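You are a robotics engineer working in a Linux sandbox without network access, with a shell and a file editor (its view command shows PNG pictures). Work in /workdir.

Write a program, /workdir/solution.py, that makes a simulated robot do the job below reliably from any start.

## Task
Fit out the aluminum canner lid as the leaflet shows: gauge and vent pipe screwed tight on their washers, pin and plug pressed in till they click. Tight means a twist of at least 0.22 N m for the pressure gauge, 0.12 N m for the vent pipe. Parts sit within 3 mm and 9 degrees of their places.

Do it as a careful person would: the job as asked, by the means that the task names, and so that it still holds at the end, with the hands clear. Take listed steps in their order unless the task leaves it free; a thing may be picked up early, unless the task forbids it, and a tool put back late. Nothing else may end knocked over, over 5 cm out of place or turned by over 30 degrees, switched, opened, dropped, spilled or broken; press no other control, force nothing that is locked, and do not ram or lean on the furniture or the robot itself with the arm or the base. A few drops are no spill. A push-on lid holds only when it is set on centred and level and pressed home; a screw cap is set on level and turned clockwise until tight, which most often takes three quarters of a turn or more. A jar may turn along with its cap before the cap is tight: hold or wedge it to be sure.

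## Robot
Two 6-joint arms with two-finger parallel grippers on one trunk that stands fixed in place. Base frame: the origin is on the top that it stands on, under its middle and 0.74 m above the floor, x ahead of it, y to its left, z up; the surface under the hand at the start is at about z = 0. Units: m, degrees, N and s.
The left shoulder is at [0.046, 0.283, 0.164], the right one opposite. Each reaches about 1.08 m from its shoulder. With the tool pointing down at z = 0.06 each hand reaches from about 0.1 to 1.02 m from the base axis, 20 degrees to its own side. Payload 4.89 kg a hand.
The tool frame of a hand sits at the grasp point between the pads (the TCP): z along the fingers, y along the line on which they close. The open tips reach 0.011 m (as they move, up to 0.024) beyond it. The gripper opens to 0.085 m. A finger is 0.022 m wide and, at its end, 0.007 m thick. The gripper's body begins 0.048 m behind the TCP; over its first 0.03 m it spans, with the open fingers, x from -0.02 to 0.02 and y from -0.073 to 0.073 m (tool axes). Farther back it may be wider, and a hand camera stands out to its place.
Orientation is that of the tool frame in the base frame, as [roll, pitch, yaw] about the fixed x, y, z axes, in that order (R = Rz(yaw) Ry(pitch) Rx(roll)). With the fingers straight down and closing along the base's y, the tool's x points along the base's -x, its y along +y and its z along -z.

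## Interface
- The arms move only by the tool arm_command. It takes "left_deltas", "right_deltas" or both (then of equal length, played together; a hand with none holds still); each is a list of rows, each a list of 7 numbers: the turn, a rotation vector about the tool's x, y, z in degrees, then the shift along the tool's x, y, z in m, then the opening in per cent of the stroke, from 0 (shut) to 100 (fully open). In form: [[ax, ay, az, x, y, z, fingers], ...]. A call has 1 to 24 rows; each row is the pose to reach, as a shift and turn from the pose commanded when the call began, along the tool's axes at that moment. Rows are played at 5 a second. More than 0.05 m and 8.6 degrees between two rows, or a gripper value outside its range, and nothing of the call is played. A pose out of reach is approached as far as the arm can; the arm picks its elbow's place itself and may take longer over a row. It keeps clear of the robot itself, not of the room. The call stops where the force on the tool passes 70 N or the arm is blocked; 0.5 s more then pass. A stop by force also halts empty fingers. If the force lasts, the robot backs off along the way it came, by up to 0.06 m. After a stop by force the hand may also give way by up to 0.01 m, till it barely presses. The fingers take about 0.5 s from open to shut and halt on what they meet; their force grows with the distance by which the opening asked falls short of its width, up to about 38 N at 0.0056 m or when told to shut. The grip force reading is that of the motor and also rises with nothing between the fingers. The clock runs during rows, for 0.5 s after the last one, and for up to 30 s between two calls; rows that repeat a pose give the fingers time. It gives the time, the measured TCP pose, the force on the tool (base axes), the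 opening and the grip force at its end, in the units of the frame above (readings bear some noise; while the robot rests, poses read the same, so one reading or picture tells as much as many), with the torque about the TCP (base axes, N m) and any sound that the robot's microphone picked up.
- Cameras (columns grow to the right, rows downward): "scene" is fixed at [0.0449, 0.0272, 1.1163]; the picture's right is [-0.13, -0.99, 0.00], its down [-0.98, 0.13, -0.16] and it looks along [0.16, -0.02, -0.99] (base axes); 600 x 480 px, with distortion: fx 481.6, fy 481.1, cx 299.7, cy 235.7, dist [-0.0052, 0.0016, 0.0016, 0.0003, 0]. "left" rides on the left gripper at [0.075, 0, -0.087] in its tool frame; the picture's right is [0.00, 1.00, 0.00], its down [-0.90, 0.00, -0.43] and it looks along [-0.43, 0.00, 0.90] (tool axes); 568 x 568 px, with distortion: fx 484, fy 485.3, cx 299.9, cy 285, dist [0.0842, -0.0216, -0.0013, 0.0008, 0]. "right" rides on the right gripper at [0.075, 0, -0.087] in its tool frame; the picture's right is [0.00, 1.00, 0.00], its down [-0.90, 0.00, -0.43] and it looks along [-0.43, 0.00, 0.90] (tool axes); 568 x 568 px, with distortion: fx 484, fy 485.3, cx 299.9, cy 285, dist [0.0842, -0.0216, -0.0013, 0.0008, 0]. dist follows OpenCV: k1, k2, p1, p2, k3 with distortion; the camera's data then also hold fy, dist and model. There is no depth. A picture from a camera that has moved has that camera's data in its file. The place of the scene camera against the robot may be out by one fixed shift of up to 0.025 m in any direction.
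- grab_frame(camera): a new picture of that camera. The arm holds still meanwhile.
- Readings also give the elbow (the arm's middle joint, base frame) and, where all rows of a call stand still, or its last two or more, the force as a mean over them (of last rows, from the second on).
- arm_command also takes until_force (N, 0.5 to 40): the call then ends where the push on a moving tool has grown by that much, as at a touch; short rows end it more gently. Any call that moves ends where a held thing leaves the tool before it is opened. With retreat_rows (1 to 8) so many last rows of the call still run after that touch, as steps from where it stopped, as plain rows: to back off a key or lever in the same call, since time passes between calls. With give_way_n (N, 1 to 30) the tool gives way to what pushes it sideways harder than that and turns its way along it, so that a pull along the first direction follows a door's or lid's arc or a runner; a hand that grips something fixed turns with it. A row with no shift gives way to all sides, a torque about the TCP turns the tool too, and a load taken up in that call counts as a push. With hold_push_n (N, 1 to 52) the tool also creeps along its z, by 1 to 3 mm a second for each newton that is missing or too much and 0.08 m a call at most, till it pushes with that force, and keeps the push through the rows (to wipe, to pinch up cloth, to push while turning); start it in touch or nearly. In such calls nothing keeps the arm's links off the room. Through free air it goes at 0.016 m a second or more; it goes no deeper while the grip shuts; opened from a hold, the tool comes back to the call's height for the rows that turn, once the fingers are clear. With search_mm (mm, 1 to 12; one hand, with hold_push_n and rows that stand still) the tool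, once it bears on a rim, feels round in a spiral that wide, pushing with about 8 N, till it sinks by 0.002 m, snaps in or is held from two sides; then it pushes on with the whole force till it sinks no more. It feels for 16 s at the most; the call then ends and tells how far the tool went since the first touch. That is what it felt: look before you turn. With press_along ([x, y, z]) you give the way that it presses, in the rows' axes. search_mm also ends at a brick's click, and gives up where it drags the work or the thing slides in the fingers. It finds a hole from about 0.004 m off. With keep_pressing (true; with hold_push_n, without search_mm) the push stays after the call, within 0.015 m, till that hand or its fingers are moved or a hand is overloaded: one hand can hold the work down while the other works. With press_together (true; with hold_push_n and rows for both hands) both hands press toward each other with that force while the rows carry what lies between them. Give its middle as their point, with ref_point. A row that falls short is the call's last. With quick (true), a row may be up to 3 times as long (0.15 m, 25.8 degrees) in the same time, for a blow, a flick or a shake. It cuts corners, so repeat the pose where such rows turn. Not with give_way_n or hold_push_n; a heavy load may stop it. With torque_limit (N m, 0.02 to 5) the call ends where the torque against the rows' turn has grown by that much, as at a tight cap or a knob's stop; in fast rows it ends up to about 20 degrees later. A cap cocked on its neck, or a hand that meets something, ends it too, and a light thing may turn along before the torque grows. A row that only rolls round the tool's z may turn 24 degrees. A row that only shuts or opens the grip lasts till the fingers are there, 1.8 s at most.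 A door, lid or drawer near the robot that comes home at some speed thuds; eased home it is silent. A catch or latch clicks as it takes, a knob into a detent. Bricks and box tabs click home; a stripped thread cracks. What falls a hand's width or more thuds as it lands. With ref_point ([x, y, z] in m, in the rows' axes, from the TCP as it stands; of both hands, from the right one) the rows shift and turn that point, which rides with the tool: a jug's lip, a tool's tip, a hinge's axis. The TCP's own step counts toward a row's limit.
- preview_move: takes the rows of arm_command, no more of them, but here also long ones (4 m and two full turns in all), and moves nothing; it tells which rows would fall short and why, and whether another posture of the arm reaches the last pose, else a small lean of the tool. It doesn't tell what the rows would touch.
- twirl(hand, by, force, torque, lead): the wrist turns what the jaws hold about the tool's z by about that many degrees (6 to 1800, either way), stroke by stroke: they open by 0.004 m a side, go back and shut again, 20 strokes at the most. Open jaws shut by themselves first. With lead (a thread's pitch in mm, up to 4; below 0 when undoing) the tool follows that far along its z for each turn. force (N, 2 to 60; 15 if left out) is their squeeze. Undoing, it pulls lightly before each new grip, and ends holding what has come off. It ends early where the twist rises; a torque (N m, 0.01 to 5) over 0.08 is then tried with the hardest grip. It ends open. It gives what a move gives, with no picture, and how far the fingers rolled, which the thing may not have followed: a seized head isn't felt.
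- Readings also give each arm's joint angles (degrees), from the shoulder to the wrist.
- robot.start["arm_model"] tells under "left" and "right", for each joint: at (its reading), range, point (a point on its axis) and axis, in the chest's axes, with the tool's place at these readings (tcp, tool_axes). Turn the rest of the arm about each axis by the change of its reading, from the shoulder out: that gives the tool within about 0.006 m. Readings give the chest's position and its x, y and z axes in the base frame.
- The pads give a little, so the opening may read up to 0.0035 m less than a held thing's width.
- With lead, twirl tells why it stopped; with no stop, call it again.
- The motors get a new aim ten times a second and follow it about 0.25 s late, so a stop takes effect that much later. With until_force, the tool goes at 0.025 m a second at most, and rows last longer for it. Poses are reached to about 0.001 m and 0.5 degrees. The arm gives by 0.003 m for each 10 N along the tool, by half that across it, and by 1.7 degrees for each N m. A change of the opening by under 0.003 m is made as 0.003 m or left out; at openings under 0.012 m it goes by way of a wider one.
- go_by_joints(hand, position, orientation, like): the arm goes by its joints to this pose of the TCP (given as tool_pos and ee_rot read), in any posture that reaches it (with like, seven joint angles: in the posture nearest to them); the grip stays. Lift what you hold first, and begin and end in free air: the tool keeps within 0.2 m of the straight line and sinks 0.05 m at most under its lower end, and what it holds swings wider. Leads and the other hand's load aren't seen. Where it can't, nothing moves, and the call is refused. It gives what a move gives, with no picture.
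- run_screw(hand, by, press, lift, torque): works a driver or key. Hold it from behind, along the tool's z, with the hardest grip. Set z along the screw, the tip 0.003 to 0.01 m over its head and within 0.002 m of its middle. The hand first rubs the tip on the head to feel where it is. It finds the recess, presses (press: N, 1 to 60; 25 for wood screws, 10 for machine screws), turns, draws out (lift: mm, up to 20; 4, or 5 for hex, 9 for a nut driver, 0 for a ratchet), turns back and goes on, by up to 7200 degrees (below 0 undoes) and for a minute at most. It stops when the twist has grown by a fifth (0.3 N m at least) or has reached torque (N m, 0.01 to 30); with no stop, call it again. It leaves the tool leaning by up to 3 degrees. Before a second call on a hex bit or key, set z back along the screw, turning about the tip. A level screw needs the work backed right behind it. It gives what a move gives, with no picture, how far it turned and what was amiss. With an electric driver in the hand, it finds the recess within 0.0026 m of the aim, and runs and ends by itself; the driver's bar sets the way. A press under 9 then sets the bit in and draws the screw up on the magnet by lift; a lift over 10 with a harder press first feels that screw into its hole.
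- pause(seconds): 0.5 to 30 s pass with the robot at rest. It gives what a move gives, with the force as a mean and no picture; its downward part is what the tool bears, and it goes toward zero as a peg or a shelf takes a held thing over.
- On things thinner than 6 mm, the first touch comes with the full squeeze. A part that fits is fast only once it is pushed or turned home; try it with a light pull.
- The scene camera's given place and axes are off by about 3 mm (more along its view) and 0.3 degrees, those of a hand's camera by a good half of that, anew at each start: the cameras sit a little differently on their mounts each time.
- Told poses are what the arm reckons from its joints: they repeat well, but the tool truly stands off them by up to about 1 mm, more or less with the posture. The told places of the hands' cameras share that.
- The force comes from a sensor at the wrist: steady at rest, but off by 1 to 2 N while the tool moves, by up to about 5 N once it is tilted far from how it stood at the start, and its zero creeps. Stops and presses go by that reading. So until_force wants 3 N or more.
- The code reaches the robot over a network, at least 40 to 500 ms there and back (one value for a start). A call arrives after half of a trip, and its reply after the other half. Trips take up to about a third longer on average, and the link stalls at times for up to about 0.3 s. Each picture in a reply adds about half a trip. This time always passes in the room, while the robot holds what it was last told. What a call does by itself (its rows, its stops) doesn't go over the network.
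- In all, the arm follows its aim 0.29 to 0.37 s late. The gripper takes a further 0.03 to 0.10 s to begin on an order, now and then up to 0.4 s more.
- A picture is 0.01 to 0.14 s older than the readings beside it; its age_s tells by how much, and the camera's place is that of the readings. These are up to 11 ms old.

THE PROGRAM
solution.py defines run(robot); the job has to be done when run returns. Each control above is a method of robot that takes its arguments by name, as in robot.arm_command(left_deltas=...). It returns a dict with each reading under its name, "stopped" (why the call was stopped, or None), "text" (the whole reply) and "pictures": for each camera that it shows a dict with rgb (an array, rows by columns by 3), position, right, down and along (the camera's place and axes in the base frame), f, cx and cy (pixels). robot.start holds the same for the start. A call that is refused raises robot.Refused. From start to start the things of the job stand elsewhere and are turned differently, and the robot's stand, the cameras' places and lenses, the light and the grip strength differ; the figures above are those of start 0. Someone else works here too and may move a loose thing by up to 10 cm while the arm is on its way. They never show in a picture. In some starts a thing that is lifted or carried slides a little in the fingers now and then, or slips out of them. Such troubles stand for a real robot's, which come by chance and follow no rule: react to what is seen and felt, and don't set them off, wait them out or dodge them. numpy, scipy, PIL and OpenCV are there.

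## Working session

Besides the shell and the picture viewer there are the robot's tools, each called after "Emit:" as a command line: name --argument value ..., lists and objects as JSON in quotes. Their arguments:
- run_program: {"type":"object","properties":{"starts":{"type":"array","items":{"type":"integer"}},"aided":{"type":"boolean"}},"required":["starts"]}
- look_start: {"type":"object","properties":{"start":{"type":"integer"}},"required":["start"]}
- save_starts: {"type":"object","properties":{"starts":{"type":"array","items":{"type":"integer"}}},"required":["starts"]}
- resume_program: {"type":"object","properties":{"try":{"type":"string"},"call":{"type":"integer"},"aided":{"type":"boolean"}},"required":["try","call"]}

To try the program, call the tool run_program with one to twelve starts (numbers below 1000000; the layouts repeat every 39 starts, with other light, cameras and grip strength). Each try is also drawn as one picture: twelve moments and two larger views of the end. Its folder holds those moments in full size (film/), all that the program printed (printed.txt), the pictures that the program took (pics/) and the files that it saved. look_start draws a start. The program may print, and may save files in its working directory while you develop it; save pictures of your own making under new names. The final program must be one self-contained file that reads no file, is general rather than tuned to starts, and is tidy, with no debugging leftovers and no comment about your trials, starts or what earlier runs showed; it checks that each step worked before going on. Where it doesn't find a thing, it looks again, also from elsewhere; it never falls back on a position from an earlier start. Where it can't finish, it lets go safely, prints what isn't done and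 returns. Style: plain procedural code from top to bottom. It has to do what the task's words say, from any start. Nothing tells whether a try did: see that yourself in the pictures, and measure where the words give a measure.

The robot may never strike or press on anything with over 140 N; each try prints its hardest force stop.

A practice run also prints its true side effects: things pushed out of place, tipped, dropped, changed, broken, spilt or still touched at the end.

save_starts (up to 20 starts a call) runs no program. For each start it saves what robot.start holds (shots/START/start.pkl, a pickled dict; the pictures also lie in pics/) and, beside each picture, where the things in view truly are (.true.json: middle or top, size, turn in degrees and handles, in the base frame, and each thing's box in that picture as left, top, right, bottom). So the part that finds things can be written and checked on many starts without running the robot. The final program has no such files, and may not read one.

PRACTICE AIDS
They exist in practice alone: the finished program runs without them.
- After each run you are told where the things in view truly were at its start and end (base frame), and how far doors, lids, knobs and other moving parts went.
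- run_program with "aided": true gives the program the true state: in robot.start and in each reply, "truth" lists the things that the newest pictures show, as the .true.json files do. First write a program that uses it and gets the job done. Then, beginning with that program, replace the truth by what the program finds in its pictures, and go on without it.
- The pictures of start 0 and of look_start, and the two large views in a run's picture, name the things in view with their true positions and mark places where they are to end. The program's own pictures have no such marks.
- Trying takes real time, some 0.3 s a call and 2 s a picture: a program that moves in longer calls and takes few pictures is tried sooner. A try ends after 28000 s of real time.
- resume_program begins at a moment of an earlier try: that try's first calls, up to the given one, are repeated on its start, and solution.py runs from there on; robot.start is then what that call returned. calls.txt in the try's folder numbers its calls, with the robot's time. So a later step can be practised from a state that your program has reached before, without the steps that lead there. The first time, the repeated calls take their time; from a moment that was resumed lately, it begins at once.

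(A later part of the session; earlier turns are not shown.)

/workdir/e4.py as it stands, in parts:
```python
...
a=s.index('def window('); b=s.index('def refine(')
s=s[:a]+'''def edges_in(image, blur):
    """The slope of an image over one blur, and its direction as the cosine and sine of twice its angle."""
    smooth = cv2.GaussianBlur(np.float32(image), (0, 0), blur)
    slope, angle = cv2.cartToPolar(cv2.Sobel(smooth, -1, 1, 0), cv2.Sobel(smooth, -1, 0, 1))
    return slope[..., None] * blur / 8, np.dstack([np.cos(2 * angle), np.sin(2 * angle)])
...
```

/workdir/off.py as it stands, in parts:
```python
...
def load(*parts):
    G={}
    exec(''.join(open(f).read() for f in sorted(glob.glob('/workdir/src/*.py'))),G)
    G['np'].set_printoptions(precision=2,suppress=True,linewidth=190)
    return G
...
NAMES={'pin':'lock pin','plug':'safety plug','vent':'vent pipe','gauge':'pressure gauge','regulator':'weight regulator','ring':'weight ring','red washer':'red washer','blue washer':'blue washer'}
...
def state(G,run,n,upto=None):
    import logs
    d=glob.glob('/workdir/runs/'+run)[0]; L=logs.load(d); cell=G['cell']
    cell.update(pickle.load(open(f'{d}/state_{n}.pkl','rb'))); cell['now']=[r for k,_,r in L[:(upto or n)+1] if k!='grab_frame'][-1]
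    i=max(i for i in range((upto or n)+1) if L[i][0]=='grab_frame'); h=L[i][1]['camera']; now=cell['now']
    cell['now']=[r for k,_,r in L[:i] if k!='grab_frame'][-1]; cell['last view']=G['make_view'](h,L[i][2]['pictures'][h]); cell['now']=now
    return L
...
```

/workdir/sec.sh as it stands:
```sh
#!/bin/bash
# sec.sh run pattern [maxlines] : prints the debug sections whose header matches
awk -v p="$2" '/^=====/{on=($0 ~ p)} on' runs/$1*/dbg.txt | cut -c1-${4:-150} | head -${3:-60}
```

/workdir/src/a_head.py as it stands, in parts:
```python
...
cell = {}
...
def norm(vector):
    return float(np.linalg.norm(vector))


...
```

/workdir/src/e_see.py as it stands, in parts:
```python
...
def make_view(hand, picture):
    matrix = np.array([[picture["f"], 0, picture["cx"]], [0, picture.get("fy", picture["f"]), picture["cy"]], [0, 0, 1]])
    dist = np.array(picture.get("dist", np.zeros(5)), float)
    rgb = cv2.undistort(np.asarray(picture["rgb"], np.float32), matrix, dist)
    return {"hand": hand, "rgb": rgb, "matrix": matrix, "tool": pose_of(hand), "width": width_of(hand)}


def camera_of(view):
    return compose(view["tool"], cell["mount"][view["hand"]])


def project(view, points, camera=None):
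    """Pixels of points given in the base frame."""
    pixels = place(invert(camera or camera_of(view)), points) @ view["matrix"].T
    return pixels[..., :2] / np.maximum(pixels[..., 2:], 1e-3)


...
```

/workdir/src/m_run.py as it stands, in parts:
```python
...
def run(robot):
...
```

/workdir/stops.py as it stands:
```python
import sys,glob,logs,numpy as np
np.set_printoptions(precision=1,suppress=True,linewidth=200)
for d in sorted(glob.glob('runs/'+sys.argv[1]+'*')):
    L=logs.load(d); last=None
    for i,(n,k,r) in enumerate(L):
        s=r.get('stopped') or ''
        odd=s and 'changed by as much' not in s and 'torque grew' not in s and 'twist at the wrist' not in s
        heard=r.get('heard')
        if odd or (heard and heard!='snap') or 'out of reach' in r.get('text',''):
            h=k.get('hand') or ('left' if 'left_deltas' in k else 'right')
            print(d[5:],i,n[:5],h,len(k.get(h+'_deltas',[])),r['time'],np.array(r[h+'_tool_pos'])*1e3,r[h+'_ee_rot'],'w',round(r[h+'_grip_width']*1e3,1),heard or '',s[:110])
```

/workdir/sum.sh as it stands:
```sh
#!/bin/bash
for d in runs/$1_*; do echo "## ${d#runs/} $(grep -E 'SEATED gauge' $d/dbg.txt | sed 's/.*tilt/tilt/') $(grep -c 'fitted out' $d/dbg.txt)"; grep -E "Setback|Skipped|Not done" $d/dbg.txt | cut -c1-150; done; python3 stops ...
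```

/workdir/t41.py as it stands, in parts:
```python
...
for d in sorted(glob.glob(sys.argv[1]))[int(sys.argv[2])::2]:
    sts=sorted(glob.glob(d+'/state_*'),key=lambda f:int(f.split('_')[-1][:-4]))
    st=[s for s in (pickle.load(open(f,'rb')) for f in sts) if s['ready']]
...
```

Emit:
run_program --starts '[2,4,5,9,13,16,19,22,23,24,29,30]' --aided true

```text
start 2: the program ran to its end; ended at 2583 s after 855 calls; force stops 0; side effects: none; picture: runs/035_start2/film.png
truly, at the start (base frame, m): aluminum lid middle [0.284, 0.02, 0.016], turned -91.0 degrees; red washer middle [0.364, -0.291, 0.028], turned -86.0 degrees; blue washer middle [0.312, -0.294, 0.028], turned -86.0 degrees; weight regulator middle [0.427, -0.19, 0.024], turned 97.0 degrees; weight ring middle [0.235, 0.339, 0.005], turned 26.0 degrees; weight ring middle [0.308, 0.333, 0.005], turned 167.0 degrees; lock pin middle [0.174, 0.394, 0.009], turned -103.0 degrees; safety plug middle [0.174, -0.185, 0.01], turned 45.0 degrees; leaflet middle [0.583, -0.021, 0.133], turned -93.0 degrees; washer block middle [0.312, -0.294, 0.013], turned -86.0 degrees
truly, at the end (base frame, m): aluminum lid middle [0.284, 0.02, 0.016], turned -91.0 degrees; red washer middle [0.364, -0.291, 0.028], turned -86.0 degrees; blue washer middle [0.312, -0.294, 0.028], turned -86.0 degrees; weight regulator middle [0.427, -0.19, 0.024], turned 97.0 degrees; vent pipe middle [0.434, 0.246, 0.009], turned -80.0 degrees; safety plug middle [0.275, -0.132, 0.034], turned -61.0 degrees

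start 4: the program ran to its end; ended at 1307 s after 531 calls; force stops 0; side effects: none; picture: runs/035_start4/film.png
truly, at the start (base frame, m): aluminum lid middle [0.324, 0.029, 0.016], turned 83.0 degrees; red washer middle [0.415, -0.234, 0.028], turned -94.0 degrees; blue washer middle [0.363, -0.23, 0.028], turned -94.0 degrees; weight ring middle [0.074, 0.293, 0.005], turned 156.0 degrees; pressure gauge middle [0.497, 0.287, 0.012], turned 128.0 degrees; vent pipe middle [0.318, 0.371, 0.009], turned -75.0 degrees; lock pin middle [0.143, 0.251, 0.009], turned 69.0 degrees; safety plug middle [0.224, -0.184, 0.01], turned 26.0 degrees; leaflet middle [0.685, 0.102, 0.133], turned -86.0 degrees; fitting block middle [0.34, 0.3, 0.009], turned -90.0 degrees; washer block middle [0.363, -0.23, 0.013], turned -94.0 degrees
truly, at the end (base frame, m): aluminum lid middle [0.319, 0.029, 0.016], turned 83.0 degrees; weight regulator middle [0.102, -0.31, 0.024], turned 56.0 degrees; weight ring middle [0.276, 0.494, 0.005], turned 59.0 degrees

start 5: the program ran to its end; ended at 1426 s after 527 calls; force stops 0; side effects: none; picture: runs/035_start5/film.png
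truly, at the start (base frame, m): aluminum lid middle [0.257, -0.032, 0.016], turned 180.0 degrees; red washer middle [0.526, -0.243, 0.028], turned -64.0 degrees; blue washer middle [0.479, -0.265, 0.028], turned -64.0 degrees; weight regulator middle [0.163, -0.383, 0.024], turned 15.0 degrees; weight ring middle [0.372, 0.376, 0.005], turned 42.0 degrees; weight ring middle [0.266, 0.385, 0.005], turned -125.0 degrees; pressure gauge middle [0.312, 0.164, 0.012], turned -120.0 degrees; vent pipe middle [0.484, 0.321, 0.009], turned 64.0 degrees; lock pin middle [0.154, 0.161, 0.009], turned 169.0 degrees; safety plug middle [0.445, -0.207, 0.01], turned 105.0 degrees; leaflet middle [0.678, 0.079, 0.133], turned -81.0 degrees; washer block middle [0.479, -0.265, 0.013], turned -64.0 degrees; fitting block middle [0.34, 0.25, 0.009], turned -90.0 degrees
truly, at the end (base frame, m): aluminum lid middle [0.256, -0.032, 0.016], turned 180.0 degrees; red washer middle [0.256, -0.075, 0.031], turned -27.0 degrees; weight regulator middle [0.257, 0.015, 0.072], turned 79.0 degrees; weight ring middle [0.256, 0.015, 0.068], turned -2.0 degrees; weight ring middle [0.257, 0.016, 0.058], turned -141.0 degrees; pressure gauge middle [0.256, -0.074, 0.063], turned 178.0 degrees; lock pin middle [0.33, -0.028, 0.03], turned -139.0 degrees; safety plug middle [0.182, -0.028, 0.032], turned 159.0 degrees

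start 9: the program ran to its end; ended at 1249 s after 525 calls; force stops 0; side effects: none; picture: runs/035_start9/film.png
truly, at the start (base frame, m): aluminum lid middle [0.233, -0.094, 0.016], turned 0.0 degrees; red washer middle [0.336, -0.351, 0.028], turned -96.0 degrees; blue washer middle [0.284, -0.345, 0.028], turned -96.0 degrees; weight regulator middle [0.292, -0.464, 0.024], turned -85.0 degrees; weight ring middle [0.166, 0.315, 0.005], turned 0.0 degrees; weight ring middle [0.224, 0.24, 0.005], turned 150.0 degrees; pressure gauge middle [0.311, 0.087, 0.012], turned 105.0 degrees; lock pin middle [0.314, 0.345, 0.009], turned -29.0 degrees; safety plug middle [0.258, -0.264, 0.01], turned -123.0 degrees; leaflet middle [0.593, 0.039, 0.133], turned -108.0 degrees; washer block middle [0.284, -0.345, 0.013], turned -96.0 degrees
truly, at the end (base frame, m): aluminum lid middle [0.227, -0.094, 0.016], turned 2.0 degrees; red washer middle [0.226, -0.052, 0.031], turned -110.0 degrees; weight regulator middle [0.229, -0.142, 0.072], turned -71.0 degrees; weight ring middle [0.228, -0.142, 0.058], turned -93.0 degrees; weight ring middle [0.229, -0.143, 0.068], turned 121.0 degrees; pressure gauge middle [0.226, -0.052, 0.063], turned 1.0 degrees; lock pin middle [0.153, -0.1, 0.03], turned 50.0 degrees; safety plug middle [0.301, -0.096, 0.031], turned -105.0 degrees

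start 13: the program ran to its end; ended at 1608 s after 671 calls; force stops 0; side effects: none; picture: runs/035_start13/film.png
truly, at the start (base frame, m): aluminum lid middle [0.324, -0.086, 0.016], turned -84.0 degrees; red washer middle [0.371, -0.312, 0.028], turned -90.0 degrees; blue washer middle [0.319, -0.313, 0.028], turned -90.0 degrees; weight regulator middle [0.281, -0.461, 0.024], turned -33.0 degrees; weight ring middle [0.357, 0.34, 0.005], turned 89.0 degrees; pressure gauge middle [0.118, 0.259, 0.012], turned -27.0 degrees; vent pipe middle [0.105, 0.011, 0.009], turned -4.0 degrees; lock pin middle [0.193, 0.261, 0.009], turned -22.0 degrees; leaflet middle [0.627, -0.002, 0.133], turned -90.0 degrees; fitting block middle [0.29, 0.15, 0.009], turned -90.0 degrees; washer block middle [0.319, -0.313, 0.013], turned -90.0 degrees
truly, at the end (base frame, m): aluminum lid middle [0.323, -0.083, 0.016], turned -84.0 degrees; red washer middle [0.364, -0.079, 0.031], turned -101.0 degrees; weight regulator middle [0.276, -0.088, 0.072], turned 2.0 degrees; weight ring middle [0.276, -0.088, 0.068], turned 27.0 degrees; weight ring middle [0.276, -0.087, 0.058], turned 89.0 degrees; pressure gauge middle [0.364, -0.079, 0.063], turned -83.0 degrees; lock pin middle [0.311, -0.01, 0.03], turned 84.0 degrees; safety plug middle [0.327, -0.157, 0.031], turned -150.0 degrees

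start 16: the program ran to its end; ended at 1243 s after 499 calls; force stops 0; side effects: none; picture: runs/035_start16/film.png
truly, at the start (base frame, m): aluminum lid middle [0.302, 0.049, 0.016], turned -81.0 degrees; red washer middle [0.24, -0.221, 0.028], turned -91.0 degrees; blue washer middle [0.188, -0.22, 0.028], turned -91.0 degrees; weight regulator middle [0.288, -0.3, 0.024], turned -82.0 degrees; weight ring middle [0.257, 0.396, 0.005], turned 161.0 degrees; weight ring middle [0.065, 0.275, 0.005], turned -88.0 degrees; pressure gauge middle [0.412, 0.296, 0.012], turned -62.0 degrees; vent pipe middle [0.049, 0.113, 0.009], turned 19.0 degrees; lock pin middle [0.34, 0.379, 0.009], turned 52.0 degrees; safety plug middle [0.083, 0.049, 0.01], turned -31.0 degrees; leaflet middle [0.595, 0.081, 0.133], turned -85.0 degrees; washer block middle [0.188, -0.22, 0.013], turned -91.0 degrees
truly, at the end (base frame, m): aluminum lid middle [0.301, 0.048, 0.016], turned -81.0 degrees; red washer middle [0.342, 0.055, 0.031], turned -107.0 degrees; weight regulator middle [0.253, 0.04, 0.072], turned -11.0 degrees; weight ring middle [0.253, 0.04, 0.068], turned 158.0 degrees; weight ring middle [0.254, 0.04, 0.058], turned 176.0 degrees; pressure gauge middle [0.342, 0.055, 0.063], turned -87.0 degrees; lock pin middle [0.285, 0.121, 0.03], turned 51.0 degrees; safety plug middle [0.309, -0.025, 0.031], turned -66.0 degrees

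start 19: the program ran to its end; ended at 1053 s after 400 calls; force stops 0; side effects: none; picture: runs/035_start19/film.png
truly, at the start (base frame, m): aluminum lid middle [0.36, -0.072, 0.016], turned -93.0 degrees; red washer middle [0.461, -0.307, 0.028], turned -73.0 degrees; blue washer middle [0.411, -0.322, 0.028], turned -73.0 degrees; weight regulator middle [0.145, -0.092, 0.024], turned -62.0 degrees; weight ring middle [0.182, 0.194, 0.005], turned -63.0 degrees; weight ring middle [0.357, 0.318, 0.005], turned -81.0 degrees; pressure gauge middle [0.137, 0.088, 0.012], turned -20.0 degrees; vent pipe middle [0.282, 0.283, 0.009], turned 147.0 degrees; lock pin middle [0.413, 0.355, 0.009], turned 77.0 degrees; safety plug middle [0.116, -0.148, 0.01], turned 78.0 degrees; leaflet middle [0.701, 0.022, 0.133], turned -86.0 degrees; washer block middle [0.411, -0.322, 0.013], turned -73.0 degrees; fitting block middle [0.34, 0.2, 0.009], turned -90.0 degrees
truly, at the end (base frame, m): aluminum lid middle [0.358, -0.073, 0.016], turned -92.0 degrees; red washer middle [0.399, -0.075, 0.031], turned -44.0 degrees; blue washer middle [0.31, -0.072, 0.031], turned -118.0 degrees; weight regulator middle [0.31, -0.071, 0.072], turned -50.0 degrees; weight ring middle [0.311, -0.071, 0.068], turned -81.0 degrees; weight ring middle [0.31, -0.071, 0.058], turned -99.0 degrees; pressure gauge middle [0.399, -0.075, 0.063], turned -93.0 degrees; vent pipe middle [0.31, -0.072, 0.046], turned -144.0 degrees; lock pin middle [0.357, 0.001, 0.03], turned 42.0 degrees; safety plug middle [0.351, -0.147, 0.031], turned 105.0 degrees

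start 22: the program ran to its end; ended at 1630 s after 678 calls; force stops 0; side effects: none; picture: runs/035_start22/film.png
truly, at the start (base frame, m): aluminum lid middle [0.23, -0.045, 0.016], turned 1.0 degrees; red washer middle [0.326, -0.264, 0.028], turned -56.0 degrees; blue washer middle [0.283, -0.293, 0.028], turned -56.0 degrees; weight regulator middle [0.184, -0.466, 0.024], turned 65.0 degrees; weight ring middle [0.499, 0.22, 0.005], turned -84.0 degrees; weight ring middle [0.089, 0.209, 0.005], turned -12.0 degrees; vent pipe middle [0.382, 0.155, 0.009], turned 85.0 degrees; lock pin middle [0.267, 0.412, 0.009], turned -150.0 degrees; safety plug middle [0.277, -0.379, 0.01], turned -110.0 degrees; leaflet middle [0.61, -0.157, 0.133], turned -95.0 degrees; fitting block middle [0.277, 0.213, 0.009], turned -92.0 degrees; washer block middle [0.283, -0.293, 0.013], turned -56.0 degrees
truly, at the end (base frame, m): aluminum lid middle [0.227, -0.044, 0.016], turned 2.0 degrees; red washer middle [0.227, -0.002, 0.031], turned 39.0 degrees; weight regulator middle [0.229, -0.093, 0.072], turned 140.0 degrees; weight ring middle [0.228, -0.092, 0.068], turned -132.0 degrees; weight ring middle [0.229, -0.092, 0.058], turned -30.0 degrees; pressure gauge middle [0.226, -0.003, 0.063], turned 4.0 degrees; vent pipe middle [0.229, -0.092, 0.046], turned -79.0 degrees; lock pin middle [0.153, -0.051, 0.03], turned -137.0 degrees; safety plug middle [0.301, -0.046, 0.031], turned -78.0 degrees

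start 23: the program ran to its end; ended at 1568 s after 585 calls; force stops 1, the hardest at 70 N; side effects: none; picture: runs/035_start23/film.png
truly, at the start (base frame, m): aluminum lid middle [0.289, -0.041, 0.016], turned 2.0 degrees; red washer middle [0.373, -0.238, 0.028], turned -75.0 degrees; blue washer middle [0.323, -0.251, 0.028], turned -75.0 degrees; weight ring middle [0.043, 0.224, 0.005], turned -118.0 degrees; pressure gauge middle [0.389, 0.167, 0.012], turned 12.0 degrees; vent pipe middle [0.25, 0.302, 0.009], turned 46.0 degrees; lock pin middle [0.324, 0.4, 0.009], turned 168.0 degrees; safety plug middle [0.11, -0.271, 0.01], turned -89.0 degrees; leaflet middle [0.663, -0.123, 0.133], turned -90.0 degrees
truly, at the end (base frame, m): aluminum lid middle [0.287, -0.041, 0.016], turned 2.0 degrees; weight regulator middle [0.289, -0.089, 0.072], turned 171.0 degrees; weight ring middle [0.288, -0.089, 0.068], turned -70.0 degrees; weight ring middle [0.289, -0.088, 0.058], turned -162.0 degrees; pressure gauge middle [0.285, 0.001, 0.063], turned 1.0 degrees; lock pin middle [0.213, -0.047, 0.03], turned -96.0 degrees; safety plug middle [0.361, -0.042, 0.032], turned -72.0 degrees

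start 24: the program ran to its end; ended at 994 s after 406 calls; force stops 0; side effects: none; picture: runs/035_start24/film.png
truly, at the start (base frame, m): aluminum lid middle [0.304, -0.041, 0.016], turned -168.0 degrees; red washer middle [0.434, -0.311, 0.028], turned -101.0 degrees; blue washer middle [0.383, -0.301, 0.028], turned -101.0 degrees; weight regulator middle [0.249, -0.366, 0.024], turned -63.0 degrees; weight ring middle [0.111, 0.176, 0.005], turned 138.0 degrees; weight ring middle [0.193, 0.256, 0.005], turned 101.0 degrees; pressure gauge middle [0.215, 0.338, 0.012], turned 92.0 degrees; vent pipe middle [0.559, 0.165, 0.009], turned 167.0 degrees; safety plug middle [0.27, -0.447, 0.01], turned 30.0 degrees; leaflet middle [0.648, -0.163, 0.133], turned -102.0 degrees; fitting block middle [0.34, 0.2, 0.009], turned -90.0 degrees; washer block middle [0.383, -0.301, 0.013], turned -101.0 degrees
truly, at the end (base frame, m): aluminum lid middle [0.303, -0.041, 0.016], turned -167.0 degrees; weight regulator middle [0.292, 0.006, 0.072], turned -51.0 degrees; weight ring middle [0.292, 0.006, 0.058], turned 106.0 degrees; weight ring middle [0.293, 0.006, 0.068], turned 84.0 degrees; pressure gauge middle [0.312, -0.082, 0.063], turned -167.0 degrees; safety plug middle [0.23, -0.054, 0.031], turned 57.0 degrees

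start 29: the program ran to its end; ended at 1071 s after 437 calls; force stops 0; side effects: none; picture: runs/035_start29/film.png
truly, at the start (base frame, m): aluminum lid middle [0.357, -0.004, 0.016], turned -91.0 degrees; red washer middle [0.335, -0.275, 0.028], turned -94.0 degrees; blue washer middle [0.283, -0.271, 0.028], turned -94.0 degrees; weight regulator middle [0.168, -0.354, 0.024], turned -168.0 degrees; weight ring middle [0.498, 0.245, 0.005], turned 90.0 degrees; weight ring middle [0.3, 0.46, 0.005], turned 73.0 degrees; pressure gauge middle [0.443, 0.313, 0.012], turned -140.0 degrees; vent pipe middle [0.097, 0.13, 0.009], turned -150.0 degrees; lock pin middle [0.44, 0.224, 0.009], turned -111.0 degrees; safety plug middle [0.049, -0.139, 0.01], turned 73.0 degrees; leaflet middle [0.654, 0.064, 0.133], turned -89.0 degrees; fitting block middle [0.29, 0.25, 0.009], turned -90.0 degrees; washer block middle [0.283, -0.271, 0.013], turned -94.0 degrees
truly, at the end (base frame, m): aluminum lid middle [0.356, -0.004, 0.016], turned -91.0 degrees; red washer middle [0.398, -0.004, 0.031], turned -59.0 degrees; blue washer middle [0.308, -0.003, 0.031], turned -118.0 degrees; weight regulator middle [0.265, -0.132, 0.014], turned -38.0 degrees; weight ring middle [0.498, 0.245, 0.005], turned 90.0 degrees; weight ring middle [0.3, 0.46, 0.005], turned 73.0 degrees; pressure gauge middle [0.397, -0.005, 0.063], turned -90.0 degrees; vent pipe middle [0.308, -0.003, 0.046], turned -141.0 degrees; lock pin middle [0.353, 0.07, 0.03], turned 72.0 degrees; safety plug middle [0.351, -0.078, 0.032], turned 41.0 degrees

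start 30: the program ran to its end; ended at 1349 s after 504 calls; force stops 0; side effects: none; picture: runs/035_start30/film.png
truly, at the start (base frame, m): aluminum lid middle [0.375, -0.054, 0.016], turned -91.0 degrees; red washer middle [0.514, -0.338, 0.028], turned -117.0 degrees; blue washer middle [0.467, -0.315, 0.028], turned -117.0 degrees; weight regulator middle [0.239, -0.354, 0.024], turned 143.0 degrees; weight ring middle [0.193, 0.281, 0.005], turned -122.0 degrees; weight ring middle [0.307, 0.318, 0.005], turned 71.0 degrees; pressure gauge middle [0.151, 0.136, 0.012], turned -165.0 degrees; vent pipe middle [0.436, 0.282, 0.009], turned 89.0 degrees; lock pin middle [0.454, 0.146, 0.009], turned 109.0 degrees; safety plug middle [0.166, -0.019, 0.01], turned 145.0 degrees; leaflet middle [0.702, 0.011, 0.133], turned -86.0 degrees; washer block middle [0.467, -0.315, 0.013], turned -117.0 degrees; fitting block middle [0.34, 0.2, 0.009], turned -90.0 degrees
truly, at the end (base frame, m): aluminum lid middle [0.373, -0.055, 0.016], turned -91.0 degrees; red washer middle [0.415, -0.056, 0.031], turned -80.0 degrees; blue washer middle [0.325, -0.053, 0.031], turned -66.0 degrees; weight regulator middle [0.325, -0.053, 0.072], turned 156.0 degrees; weight ring middle [0.325, -0.052, 0.058], turned -152.0 degrees; weight ring middle [0.325, -0.053, 0.068], turned 58.0 degrees; pressure gauge middle [0.415, -0.055, 0.063], turned -93.0 degrees; vent pipe middle [0.325, -0.054, 0.046], turned -82.0 degrees; lock pin middle [0.371, 0.019, 0.031], turned -88.0 degrees; safety plug middle [0.368, -0.129, 0.032], turned 160.0 degrees
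```

```bash
cd /workdir && ./sum.sh 035
```

```text
## 035_start13 tilt 0 0 yaw -83.0 -84 1
Setback with the pin: the fingers missed the pin.
Setback with the vent: the vent has slipped out of the fingers.
Setback with the gauge: the gauge has slipped out of the fingers.
Setback with the gauge: the gauge does not go in.
Setback with the regulator: the regulator does not go in.
## 035_start16 tilt 0 0 yaw -87.0 -81 1
Setback with the regulator: the lid is not to be found.
Setback with the regulator: the regulator is no longer where it was.
## 035_start19 tilt 0 0 yaw -93.0 -93 1
## 035_start2  0
Setback with the plug: the plug has slipped out of the fingers.
Setback with the plug: the plug is not to be found.
Setback with the plug: the plug is not to be found.
Setback with the plug: the plug is not to be found.
Setback with the plug: the plug is not to be found.
Not done: plug, pin, blue washer, red washer, vent, gauge, regulator, ring 1, ring 2.
## 035_start22 tilt 0 0 yaw 4.0 1 1
Setback with the gauge: the gauge does not go in.
Setback with the gauge: the gauge has slipped out of the fingers.
Setback with the gauge: the gauge has slipped out of the fingers.
Setback with the gauge: the gauge does not go in.
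Setback with the regulator: the fingers missed the regulator.
Setback with the ring 1: the ring 1 has slipped out of the fingers.
## 035_start23 tilt 0 0 yaw 1.0 2 1
Setback with the pin: the pin has slipped out of the fingers.
Setback with the red washer: the red washer does not lie in its recess.
Setback with the red washer: the fingers missed the red washer.
## 035_start24 tilt 0 0 yaw -167.0 -168 1
Setback with the pin: the fingers missed the pin.
## 035_start29 tilt 0 0 yaw -90.0 -91 0
Setback with the red washer: the red washer has slipped out of the fingers.
Setback with the regulator: the regulator has slipped out of the fingers.
Setback with the regulator: the regulator has slipped out of the fingers.
Setback with the regulator: the regulator cannot be reached.
Setback with the regulator: the regulator cannot be reached.
Setback with the regulator: the regulator cannot be reached.
Not done: regulator, ring 1, ring 2.
## 035_start30 tilt 0 0 yaw -93.0 -92 1
Setback with the pin: the pin has slipped out of the fingers.
Setback with the ring 1: the ring 1 has slipped out of the fingers.
## 035_start4 tilt 0 0 yaw 82.0 83 0
Setback with the red washer: the red washer has slipped out of the fingers.
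Setback with the vent: the vent has slipped out of the fingers.
Setback with the vent: the vent has slipped out of the fingers.
Setback with the gauge: the gauge does not go in.
Setback with the regulator: the regulator is no longer where it was.
Setback with the regulator: the regulator is no longer where it was.
Setback with the regulator: the regulator is no longer where it was.
Setback with the regulator: the regulator is no longer where it was.
Setback with the regulator: the regulator is no longer where it was.
Not done: regulator, ring 1, ring 2.
## 035_start5 tilt 0 0 yaw 178.0 180 1
Setback with the plug: the fingers missed the plug.
Setback with the pin: the pin has slipped out of the fingers.
Setback with the vent: the vent has slipped out of the fingers.
Setback with the regulator: the lid is not to be found.
## 035_start9 tilt 0 0 yaw 1.0 2 1
Setback with the gauge: the gauge does not go in.
Setback with the ring 1: the ring 1 has slipped out of the fingers.
035_start13 248 arm_c left 24 580.5 [428.4 383.1 111.2] [175.7, -2.4, -57.0] w 40.7  stopped in row 11 (left hand): the held thing left the tool; the commanded pose is now the measured one
035_start13 363 arm_c right 7 972.8 [277.9 149.7 132.9] [-179.9, 0.1, -127.8] w 13.6  stopped in row 6 (right hand): the held thing left the tool; the commanded pose is now the measured one
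035_start2 75 arm_c left 11 206.4 [292.1 -67.8 105.1] [179.9, 0.2, 134.1] w 13.3  stopped in row 9 (left hand): the held thing left the tool; the commanded pose is now the measured one
035_start22 364 arm_c right 7 904.7 [404.6 383.7  68. ] [179.9, 40.3, -113.0] w 45.2  stopped in row 6 (right hand): the held thing left the tool; the commanded pose is now the measured one
035_start22 384 arm_c right 7 967.7 [405.1 383.5  83.1] [179.9, 39.9, -116.4] w 45.2  stopped in row 7 (right hand): the held thing left the tool; the commanded pose is now the measured one
035_start22 586 arm_c left 7 1422.1 [ 191.7 -458.    36.7] [180.0, 39.9, 45.1] w 31.6  
035_start22 624 arm_c right 7 1506.9 [ 89.6 213.   74.3] [-179.7, 0.0, -105.1] w 30.8  stopped in row 7 (right hand): the held thing left the tool; the commanded pose is now the measured one
035_start23 106 arm_c left 24 283.9 [364.6 347.2 102.1] [170.0, 22.4, -58.5] w 7.2  stopped in row 10 (left hand): the held thing left the tool; the commanded pose is now the measured one
035_start23 279 arm_c left 1 656.2 [287.6   1.2  65.8] [179.7, 0.1, 136.7] w 16.8  stopped in row 1 (left hand): the held thing left the tool; the commanded pose is now the measured one
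035_start23 301 arm_c right 2 713.5 [282.5  -0.9  59.3] [179.5, 0.0, -135.1] w 17.3  stopped in row 1 (right hand): the force on the tool passed its limit at 70 N (the readings are from afte
035_start29 174 arm_c left 13 365.4 [ 403.3 -134.7  103.2] [-179.5, 0.3, 151.7] w 17.2  stopped in row 7 (left hand): the held thing left the tool; the commanded pose is now the measured one
035_start29 379 arm_c left 24 919.5 [ 254.2 -224.3  134.4] [-179.3, 13.4, 93.0] w 10.4  stopped in row 11 (left hand): the held thing left the tool; the commanded pose is now the measured on
035_start29 418 arm_c left 24 1020.1 [ 281.3 -151.6  151.5] [179.4, 22.5, 143.3] w 10.8  stopped in row 4 (left hand): the held thing left the tool; the commanded pose is now the measured on
035_start30 108 arm_c right 24 276.8 [449.4 119.5 144. ] [175.4, 14.4, -75.5] w 8.0 thud stopped in row 6 (right hand): the held thing left the tool; the commanded pose is now the measured o
035_start30 455 arm_c right 7 1234.3 [193.7 285.6  84.3] [-179.9, -0.2, -105.0] w 31.6  stopped in row 7 (right hand): the held thing left the tool; the commanded pose is now the measured on
035_start4 172 arm_c left 14 387.4 [ 385.9 -134.8  111.3] [-179.8, 0.2, 149.9] w 16.9 thud stopped in row 6 (left hand): the held thing left the tool; the commanded pose is now the measured 
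035_start4 237 arm_c right 7 561.0 [298.8 366.1  88. ] [179.8, 20.5, -165.3] w 0.0  stopped in row 7 (right hand): the held thing left the tool; the commanded pose is now the measured one
035_start4 278 arm_c left 7 681.2 [424.4 429.3  85.7] [-179.7, 19.9, -89.6] w 0.0  stopped in row 7 (left hand): the held thing left the tool; the commanded pose is now the measured one
035_start5 166 arm_c right 24 461.1 [196.7 137.9 110. ] [169.1, 21.4, -31.1] w 7.6  stopped in row 6 (right hand): the held thing left the tool; the commanded pose is now the measured one
035_start5 260 arm_c left 7 652.6 [495.4 315.1  73. ] [-179.7, 0.1, -25.7] w 0.0  stopped in row 6 (left hand): the held thing left the tool; the commanded pose is now the measured one
035_start9 474 arm_c right 6 1135.6 [165.2 317.4  74.5] [-179.7, 10.1, -89.9] w 29.2  stopped in row 6 (right hand): the held thing left the tool; the commanded pose is now the measured one
```

```bash
cd /workdir && ./sec.sh 035_start29 regulator 60 170 | tail -32; echo; ./sec.sh 035_start4/ regulator 16 170; ./sec.sh 035_start4 regulator 16 170; echo; sed -n '/Setback/,$p' runs/035_start2/dbg.txt | head -24 | cut -c1-150
```

```text
  pick regulator left 0.51 [0.1 -0.3 0.0] lean 20 open 0.032 worth 2.48
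      true-belief [-0.2 0.2 0.5] tilt 0 0 yaw -168.0 0
  at [-0.2  0.1  0.1] |#376 p [167.7 -354.0 32.7] F [1.2 -0.6 0.7] Tz -0.05 w 31.2  
  gripped |#377 p [168.0 -353.9 32.5] F [0.8 -0.2 0.7] Tz -0.02 w 20.0  
     inhand gripped (tool) [-0.4 0.0 -0.5] tilt 0 0 z [0.0 47.0]
     inhand lifted (tool) [0.2 0.5 -0.3] tilt 0 0 z [60.0 107.0]
  peek [0.0 0.0 30.0] 0 steep 36
Setback with the regulator: the regulator has slipped out of the fingers.
===== regulator # 380 t 920 wall 1786 cpu 60
  survey for regulator
  inspect regulator 0.86 0.87 [284.0 -153.9 14.1] [0.6 -0.3 -0.1] 103 3.9 colour
      true-belief [0.0 -0.1 -1.1] tilt 104 103 yaw 40.0 -126
  pick regulator left 0.83 [-0.3 0.8 0.0] lean 23 open 0.032 worth 0.51
      true-belief [0.3 -0.9 -1.1] tilt 104 103 yaw 40.0 -126
  at [-0.3  0.4  0.4] |#415 p [281.5 -152.0 33.3] F [1.1 0.4 0.1] Tz -0.05 w 31.6  
  gripped |#416 p [281.5 -152.0 33.4] F [1.4 0.1 0.1] Tz -0.04 w 20.0  
     inhand gripped (tool) [0.1 -0.1 1.7] tilt 104 103 z [-19.0 45.0]
     inhand lifted (tool) [-0.0 0.2 1.3] tilt 104 103 z [41.0 105.0]
  peek [-70.3 -39.6 30.0] 20 steep 36
Setback with the regulator: the regulator has slipped out of the fingers.
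===== regulator # 419 t 1021 wall 1939 cpu 70
  inspect regulator 0.78 0.83 [265.8 -131.4 14.1] [1.3 -0.6 -0.1] 103 5.5 colour
      true-belief [-2.1 0.0 0.0] tilt 105 109 yaw -38.0 -131
Setback with the regulator: the regulator cannot be reached.
===== regulator # 424 t 1033 wall 1960 cpu 74
  inspect regulator 0.81 0.86 [265.9 -131.3 14.1] [0.9 -0.9 -0.5] 103 4.9 colour
      true-belief [-0.9 -0.7 -0.1] tilt 105 103 yaw -38.0 -131
Setback with the regulator: the regulator cannot be reached.
===== regulator # 429 t 1044 wall 1980 cpu 78
  inspect regulator 0.81 0.86 [265.8 -131.4 14.1] [0.9 -0.8 -0.7] 103 5.0 colour
      true-belief [-0.8 -0.6 -0.1] tilt 105 103 yaw -38.0 -131
Setback with the regulator: the regulator cannot be reached.

===== regulator # 493 t 1212 wall 2334 cpu 70
  inspect regulator 0.6 0.6 [101.7 -309.9 23.5] [0.4 0.5 0.5] 0 1.0 colour
      true-belief [0.3 -0.1 0.5] tilt 0 0 yaw 56.0 0
  pick regulator left 0.22 [-1.7 -1.1 0.0] lean 30 open 0.032 worth 2.21
      true-belief [2.0 1.0 0.5] tilt 0 0 yaw 56.0 0
Setback with the regulator: the regulator is no longer where it was.
===== regulator # 500 t 1228 wall 2367 cpu 74
  inspect regulator 0.65 0.65 [101.5 -309.6 23.5] [0.2 0.1 0.5] 0 0.8 colour
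      true-belief [0.5 -0.4 0.5] tilt 0 0 yaw 56.0 0
  pick regulator left 0.22 [-1.4 -0.9 0.0] lean 30 open 0.032 worth 2.21
      true-belief [1.9 0.6 0.5] tilt 0 0 yaw 56.0 0
Setback with the regulator: the regulator is no longer where it was.
===== regulator # 507 t 1244 wall 2400 cpu 79
  inspect regulator 0.66 0.66 [101.7 -309.7 23.5] [0.1 0.5 0.5] 0 1.0 colour
      true-belief [0.3 -0.3 0.5] tilt 0 0 yaw 56.0 0
  pick regulator left 0.21 [-1.7 -0.7 0.0] lean 30 open 0.032 worth 2.21

Setback with the plug: the plug has slipped out of the fingers.
===== plug # 76 t 208 wall 362 cpu 21
  survey for plug
  survey for plug
  survey for plug
  inspect plug 0.29 0.34 [413.3 -201.9 10.0] [3.6 -1.8 3.9] 0 68.5 colour
      true-belief [-138.3 69.9 24.0] tilt 180 0 yaw -61.0 0
  survey for plug
  survey for plug
Setback with the plug: the plug is not to be found.
===== plug # 275 t 818 wall 1351 cpu 138
  survey for plug
  survey for plug
  survey for plug
  survey for plug
  survey for plug
Setback with the plug: the plug is not to be found.
===== plug # 467 t 1407 wall 2240 cpu 244
  survey for plug
  survey for plug
  survey for plug
  survey for plug
  survey for plug
Setback with the plug: the plug is not to be found.awk: fatal: cannot open file `runs/035_start4/*/dbg.txt' for reading: No such file or directory
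```

```bash
cd /workdir && cat > t42.py <<'E'
"""t42.py out run:name:from:to ... : crops of the frames that show a part"""
import off,numpy as np,cv2,logs,sys,glob,pickle
G=off.load(); globals().update({k:v for k,v in G.items() if not k.startswith('__')})
rows=[]
for spec in sys.argv[1:]:
    run,kind,a,b,*half=spec.split(':'); d='runs/'+run; L=logs.load(d); ims=[]; half=float(half[0]) if half else 0.06
    cell.update(pickle.load(open(max(glob.glob(d+'/state_*'),key=lambda f:int(f.split('_')[-1][:-4])),'rb')))
    for i,(n,k,r) in enumerate(L[:int(b)]):
        if n!='grab_frame': cell['now']=r; continue
        ts=[t for t in r['truth'] if t['name']==off.NAMES[kind]]
        if i>=int(a) and ts and len(ims)<6:
            v=make_view(k['camera'],r['pictures'][k['camera']]); c=np.array(ts[0]['centre']); px=project(v,c); s=half/norm(c-camera_of(v)[0])*484
            im=cv2.resize(cv2.getRectSubPix(v['rgb'],(int(2*s),)*2,tuple(map(float,px))),(250,250),interpolation=cv2.INTER_CUBIC)[...,::-1].clip(0,255).astype(np.uint8).copy()
            cv2.putText(im,f"{run[9:]} #{i} t{ts[0]['tilt']}",(3,14),0,0.5,(0,255,0),1); ims.append(im)
    rows.append(np.hstack(ims+[np.zeros((250,250,3),np.uint8)]*(6-len(ims))))
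cv2.imwrite('v/a.png',np.vstack(rows))
E
python t42.py 035_start2:plug:76:200 035_start29:regulator:419:450 035_start4:regulator:470:520
```

```text
(no output)
```

View /workdir/v/a.png

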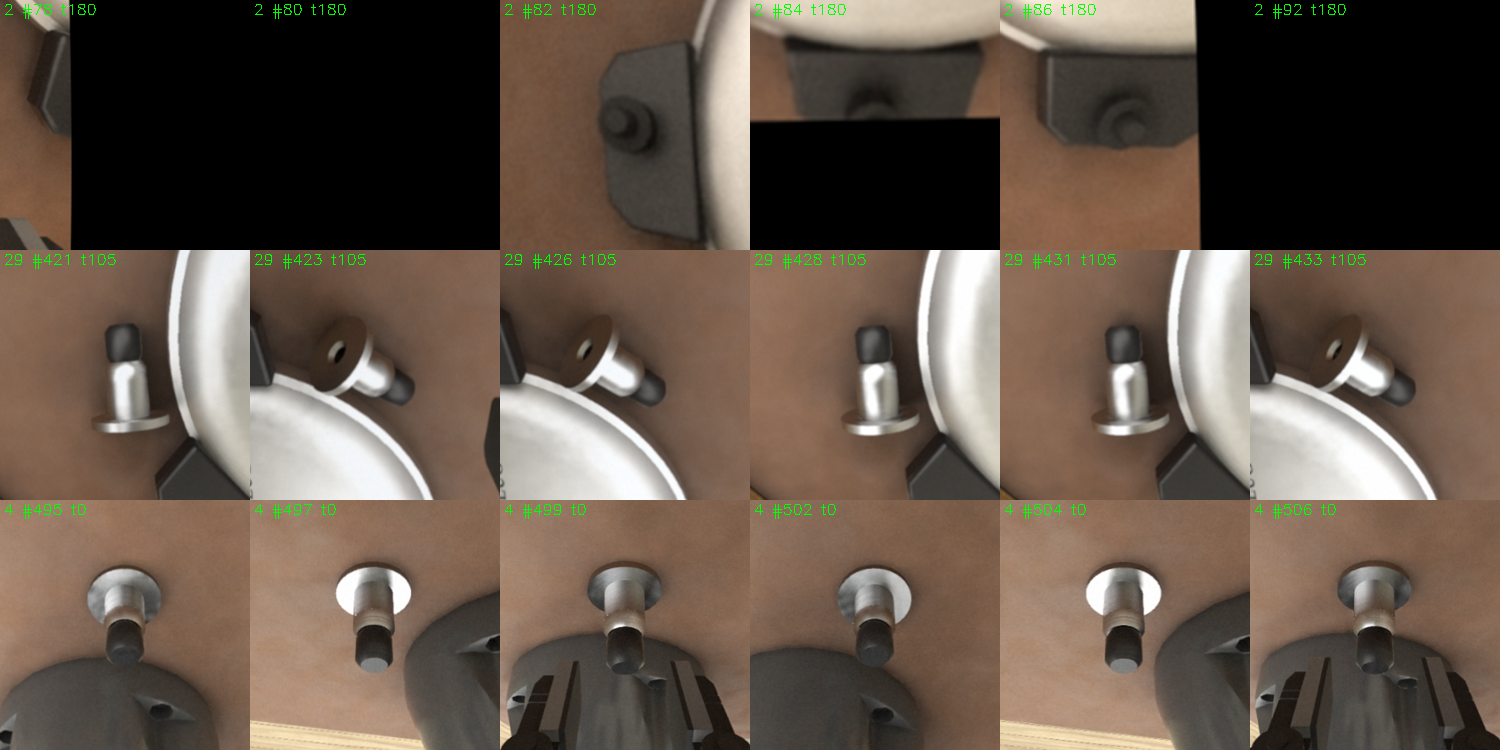

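```bash
cd /workdir && for r in 035_start9 035_start4 035_start13 035_start22; do echo "## $r"; awk '/^=====/{buf=""} {buf=buf"\n"$0} /gauge does not go in/{print buf}' runs/$r/dbg.txt | grep -E "inspect|pick|inhand|roll|hole|offset|insert 0 0|insert 6" | awk '!/inhand  \(tool/ || p~/insert/ {print} {p=$0}' | cut -c1-105; done
```

```text
## 035_start9
  inspect gauge 0.85 0.87 [311.3 86.0 11.7] [0.1 0.4 -1.5] 90 0.9 colour
  pick gauge left 0.78 [0.8 1.0 0.0] lean 30 open 0.066 worth -0.48
     inhand gripped (tool) [-0.7 -0.2 0.6] tilt 90 90 z [0.0 23.0]
     inhand lifted (tool) [-1.3 -0.5 1.4] tilt 90 90 z [60.0 83.0]
     inhand peek (tool) [-1.1 -1.2 1.7] tilt 12 14 z [30.0 117.0]
  hole [0.2 0.2 0.0]
  roll 0.49 [-7.7 11.7 7.7]
  insert 0 0 short 12.7 |#285 p [289.5 143.2 75.2] F [-0.4 -2.6 1.1] Tz -0.19 w 54.4  
     inhand  (tool) [-0.8 -0.1 1.5] tilt 2 0 z [17.0 100.0]
  inspect gauge 0.83 0.85 [279.3 151.0 47.5] [0.1 -0.5 0.6] 0 1.6 colour
  pick gauge right 0.97 [0.9 0.7 0.0] lean 0 open 0.035 worth 3.86
     inhand gripped (tool) [-0.4 -0.5 -0.2] tilt 0 0 z [7.0 88.0]
     inhand lifted (tool) [0.1 -0.0 0.3] tilt 0 0 z [66.0 148.0]
     inhand peek (tool) [-0.6 0.8 6.9] tilt 0 0 z [45.0 127.0]
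  offset [-0.9 1.8 0.0]
  insert 0 0 short 10.1 |#318 p [231.5 -51.3 108.6] F [1.2 -1.0 -2.7] Tz -0.01 w 22.8  
     inhand  (tool) [-0.5 0.7 6.6] tilt 0 0 z [25.0 106.0]
  insert 6 0 short 15.5 |#359 p [225.5 -52.0 114.0] F [1.3 -1.3 0.5] Tz 0.02 w 22.8  
     inhand  (tool) [-0.4 -0.0 7.0] tilt 0 0 z [30.0 111.0]
## 035_start4
  inspect gauge 0.85 0.86 [498.6 287.6 11.7] [-0.3 0.2 -1.5] 90 0.9 colour
  pick gauge left 0.62 [-0.1 -0.1 0.0] lean 40 open 0.066 worth 1.49
     inhand gripped (tool) [-1.1 0.9 0.4] tilt 90 90 z [0.0 23.0]
     inhand lifted (tool) [-0.5 0.1 0.5] tilt 90 90 z [60.0 83.0]
     inhand peek (tool) [-1.9 -0.5 0.4] tilt 1 0 z [55.0 137.0]
  hole [-0.1 0.3 0.0]
  roll 0.0 [0.0 0.0 0.0]
  insert 0 0 short 2.2 |#353 p [401.8 300.3 68.4] F [0.8 1.9 3.2] Tz 0.21 w 54.9  
     inhand  (tool) [-1.7 -0.2 0.6] tilt 1 0 z [7.0 89.0]
  inspect gauge 0.79 0.82 [389.1 300.5 47.5] [0.4 0.3 1.4] 0 2.1 colour
  pick gauge left 0.95 [0.4 1.0 0.0] lean 0 open 0.035 worth 3.8
     inhand gripped (tool) [-0.5 0.5 -0.4] tilt 0 0 z [7.0 88.0]
     inhand lifted (tool) [-0.6 -0.3 0.5] tilt 0 0 z [67.0 148.0]
     inhand peek (tool) [-0.6 0.4 3.2] tilt 0 0 z [48.0 129.0]
  offset [-1.3 -1.2 0.0]
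  insert 0 0 short 6.6 |#378 p [282.0 33.7 105.1] F [-0.3 1.4 0.0] Tz -0.04 w 23.1  
     inhand  (tool) [-0.7 0.2 3.1] tilt 0 0 z [25.0 106.0]
  insert 6 0 short 15.0 |#415 p [280.7 28.3 113.5] F [-0.9 0.1 0.4] Tz -0.01 w 22.9  
     inhand  (tool) [-0.2 0.5 4.5] tilt 1 0 z [33.0 114.0]
## 035_start13
  inspect gauge 0.82 0.84 [279.9 151.4 47.5] [0.5 0.1 0.8] 0 1.1 colour
  pick gauge right 0.96 [0.7 0.6 0.0] lean 0 open 0.035 worth 3.99
     inhand gripped (tool) [0.4 0.1 -0.2] tilt 0 0 z [7.0 88.0]
     inhand lifted (tool) [0.4 -0.1 5.3] tilt 0 0 z [62.0 143.0]
     inhand peek (tool) [0.4 0.3 5.4] tilt 0 0 z [47.0 128.0]
  offset [-1.8 -0.7 0.0]
  insert 0 0 short 8.1 |#384 p [364.7 -81.0 106.6] F [-1.1 -2.3 1.6] Tz 0.05 w 22.9  
     inhand  (tool) [-0.0 -0.4 4.6] tilt 0 0 z [25.0 106.0]
  insert 6 0 short 17.1 |#427 p [363.3 -75.6 115.6] F [0.2 -0.6 0.4] Tz 0.01 w 22.9  
     inhand  (tool) [0.5 -0.6 6.6] tilt 0 0 z [33.0 114.0]
## 035_start22
  inspect gauge 0.86 0.88 [416.8 437.4 11.7] [0.3 -0.1 -1.3] 90 1.3 colour
  pick gauge right 0.73 [-0.8 -0.4 0.0] lean 40 open 0.066 worth 1.41
     inhand gripped (tool) [-0.8 0.5 1.1] tilt 90 90 z [0.0 23.0]
     inhand lifted (tool) [-0.5 1.0 1.3] tilt 90 90 z [59.0 83.0]
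     inhand peek (tool) [-1.7 1.2 2.9] tilt 21 20 z [37.0 124.0]
  hole [0.7 -0.1 0.0]
  roll 0.49 [-3.2 0.9 0.0]
  insert 0 0 short 13.8 |#298 p [278.7 210.7 80.0] F [-2.2 -2.2 1.9] Tz -0.37 w 54.7  
     inhand  (tool) [-1.9 0.9 2.9] tilt 4 0 z [16.0 101.0]
  insert 6 0 short 14.1 |#333 p [284.8 209.0 80.3] F [-2.1 -2.9 2.4] Tz -0.42 w 54.7  
     inhand  (tool) [-1.2 1.4 2.6] tilt 4 0 z [16.0 101.0]
  inspect gauge 0.86 0.88 [427.9 419.4 11.7] [0.5 -0.0 -1.5] 90 0.9 colour
  pick gauge left 0.88 [-0.8 -0.7 0.0] lean 10 open 0.066 worth 1.42
     inhand gripped (tool) [-1.4 -0.4 -0.1] tilt 90 90 z [0.0 23.0]
     inhand lifted (tool) [-1.1 0.2 0.7] tilt 90 90 z [60.0 83.0]
     inhand peek (tool) [-1.4 0.7 0.6] tilt 1 0 z [84.0 167.0]
  hole [-0.8 0.6 0.0]
  roll 0.0 [0.0 0.0 0.0]
  insert 0 0 short 1.5 |#412 p [273.8 206.2 61.0] F [2.5 1.0 -3.0] Tz 0.47 w 54.7  
     inhand  (tool) [-1.0 0.7 0.4] tilt 1 0 z [7.0 89.0]
  inspect gauge 0.83 0.85 [266.1 215.0 47.5] [0.8 -0.2 0.1] 0 2.1 colour
  pick gauge right 0.96 [1.4 0.7 0.0] lean 0 open 0.035 worth 3.89
     inhand gripped (tool) [0.3 0.4 -0.3] tilt 0 0 z [7.0 88.0]
     inhand lifted (tool) [-0.1 0.6 -0.0] tilt 0 0 z [66.0 148.0]
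     inhand peek (tool) [-0.0 0.0 6.5] tilt 0 0 z [44.0 126.0]
  offset [-1.5 -1.1 0.0]
  insert 0 0 short 9.6 |#438 p [228.5 -4.1 108.1] F [-0.2 -0.2 0.9] Tz 0.01 w 23.1  
     inhand  (tool) [-0.6 -0.2 6.1] tilt 0 0 z [25.0 106.0]
  insert 6 0 short 17.5 |#473 p [222.5 -4.4 116.0] F [0.2 0.1 0.5] Tz 0.0 w 22.8  
     inhand  (tool) [-0.4 -0.5 7.0] tilt 0 0 z [33.0 114.0]
```

```bash
cd /workdir && ./sec.sh 035_start16 "gauge" 200 140 | tail -22; ./sec.sh 035_start16 "regulator" 16 140;  ./sec.sh 035_start5 "regulator" 18 140 | tail -10
```

```text
  peek [-3.8 19.6 30.0] 0 steep 16
     inhand peek (tool) [1.0 -0.2 -0.3] tilt 1 0 z [51.0 132.0]
  seen red washer 0.7 [-0.9 -0.1 0.0]
  offset [-1.4 -0.2 0.0]
     touch 8.2 push [-0.7 -0.6 3.5] moved 0.0
  insert 0 0 short 3.2 |#312 p [342.4 55.7 101.7] F [-0.4 0.3 -1.4] Tz 0.0 w 23.1  
     inhand  (tool) [0.8 -0.5 -0.3] tilt 0 0 z [25.0 106.0]
  stroke 206 |#317 p [343.0 54.8 101.4] F [1.5 -2.6 -0.1] Tz 0.04 w 22.9  
  stroke 386 |#321 p [341.9 55.4 101.7] F [-3.6 -2.7 2.5] Tz 0.06 w 22.9  
  stroke 566 |#325 p [342.6 55.0 101.3] F [1.1 -2.0 0.8] Tz 0.04 w 22.9  
  stroke 746 |#329 p [341.4 54.9 101.5] F [-1.8 -2.6 1.0] Tz 0.02 w 22.9  
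  stroke 926 |#333 p [342.5 55.1 101.4] F [1.6 -1.9 1.1] Tz 0.06 w 22.9  
  stroke 1074 |#338 p [341.6 55.2 101.7] F [-1.6 -1.2 3.1] Tz -0.12 w 22.9  the torque grew by the amount asked; the com 
    tighten 0.01
    tighten 0.01
    tighten 0.14
    tighten 0.29
    tighten 0.19
    tighten 0.29
    tighten 0.27
    tighten 0.66
     SEATED gauge true-belief [-0.3 -0.5 0.5] tilt 0 0 yaw -87.0 -81
===== regulator # 350 t 872 wall 1739 cpu 45
  inspect regulator 0.77 0.77 [287.4 -299.8 23.5] [-0.1 0.0 0.6] 0 0.2 colour
      true-belief [0.6 -0.2 0.5] tilt 0 0 yaw -82.0 0
  pick regulator left 0.72 [1.1 -0.6 0.0] lean 0 open 0.032 worth 3.42
      true-belief [-0.4 0.4 0.5] tilt 0 0 yaw -82.0 0
  at [ 0.5 -0.5  0.5] |#362 p [287.9 -300.3 30.9] F [-1.6 -0.5 0.6] Tz -0.02 w 31.2  
  gripped |#363 p [287.9 -300.3 31.1] F [-1.5 -0.2 1.4] Tz -0.01 w 19.5  
     inhand gripped (tool) [0.7 -0.6 0.2] tilt 0 0 z [0.0 47.0]
     inhand lifted (tool) [0.5 -0.0 0.2] tilt 0 0 z [59.0 107.0]
  peek [12.5 -15.6 30.0] 0 steep 18
     inhand peek (tool) [-0.4 -0.3 0.4] tilt 0 0 z [90.0 137.0]
  seen vent 0.56 [2.3 -2.7 0.0]
  offset [2.3 -2.7 0.0]
  find_lid [] None
  find_lid [] None
  find_lid [] None
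     inhand lifted (tool) [-0.2 -0.0 0.5] tilt 0 0 z [60.0 107.0]
  peek [78.1 20.0 30.0] 0 steep 35
     inhand peek (tool) [0.2 -0.2 -0.4] tilt 0 0 z [91.0 138.0]
  seen vent 0.48 [-3.5 0.2 0.0]
  offset [-3.5 0.2 0.0]
  find_lid [] None
  find_lid [] None
  find_lid [] None
  find_lid [] None
Setback with the regulator: the lid is not to be found.
```

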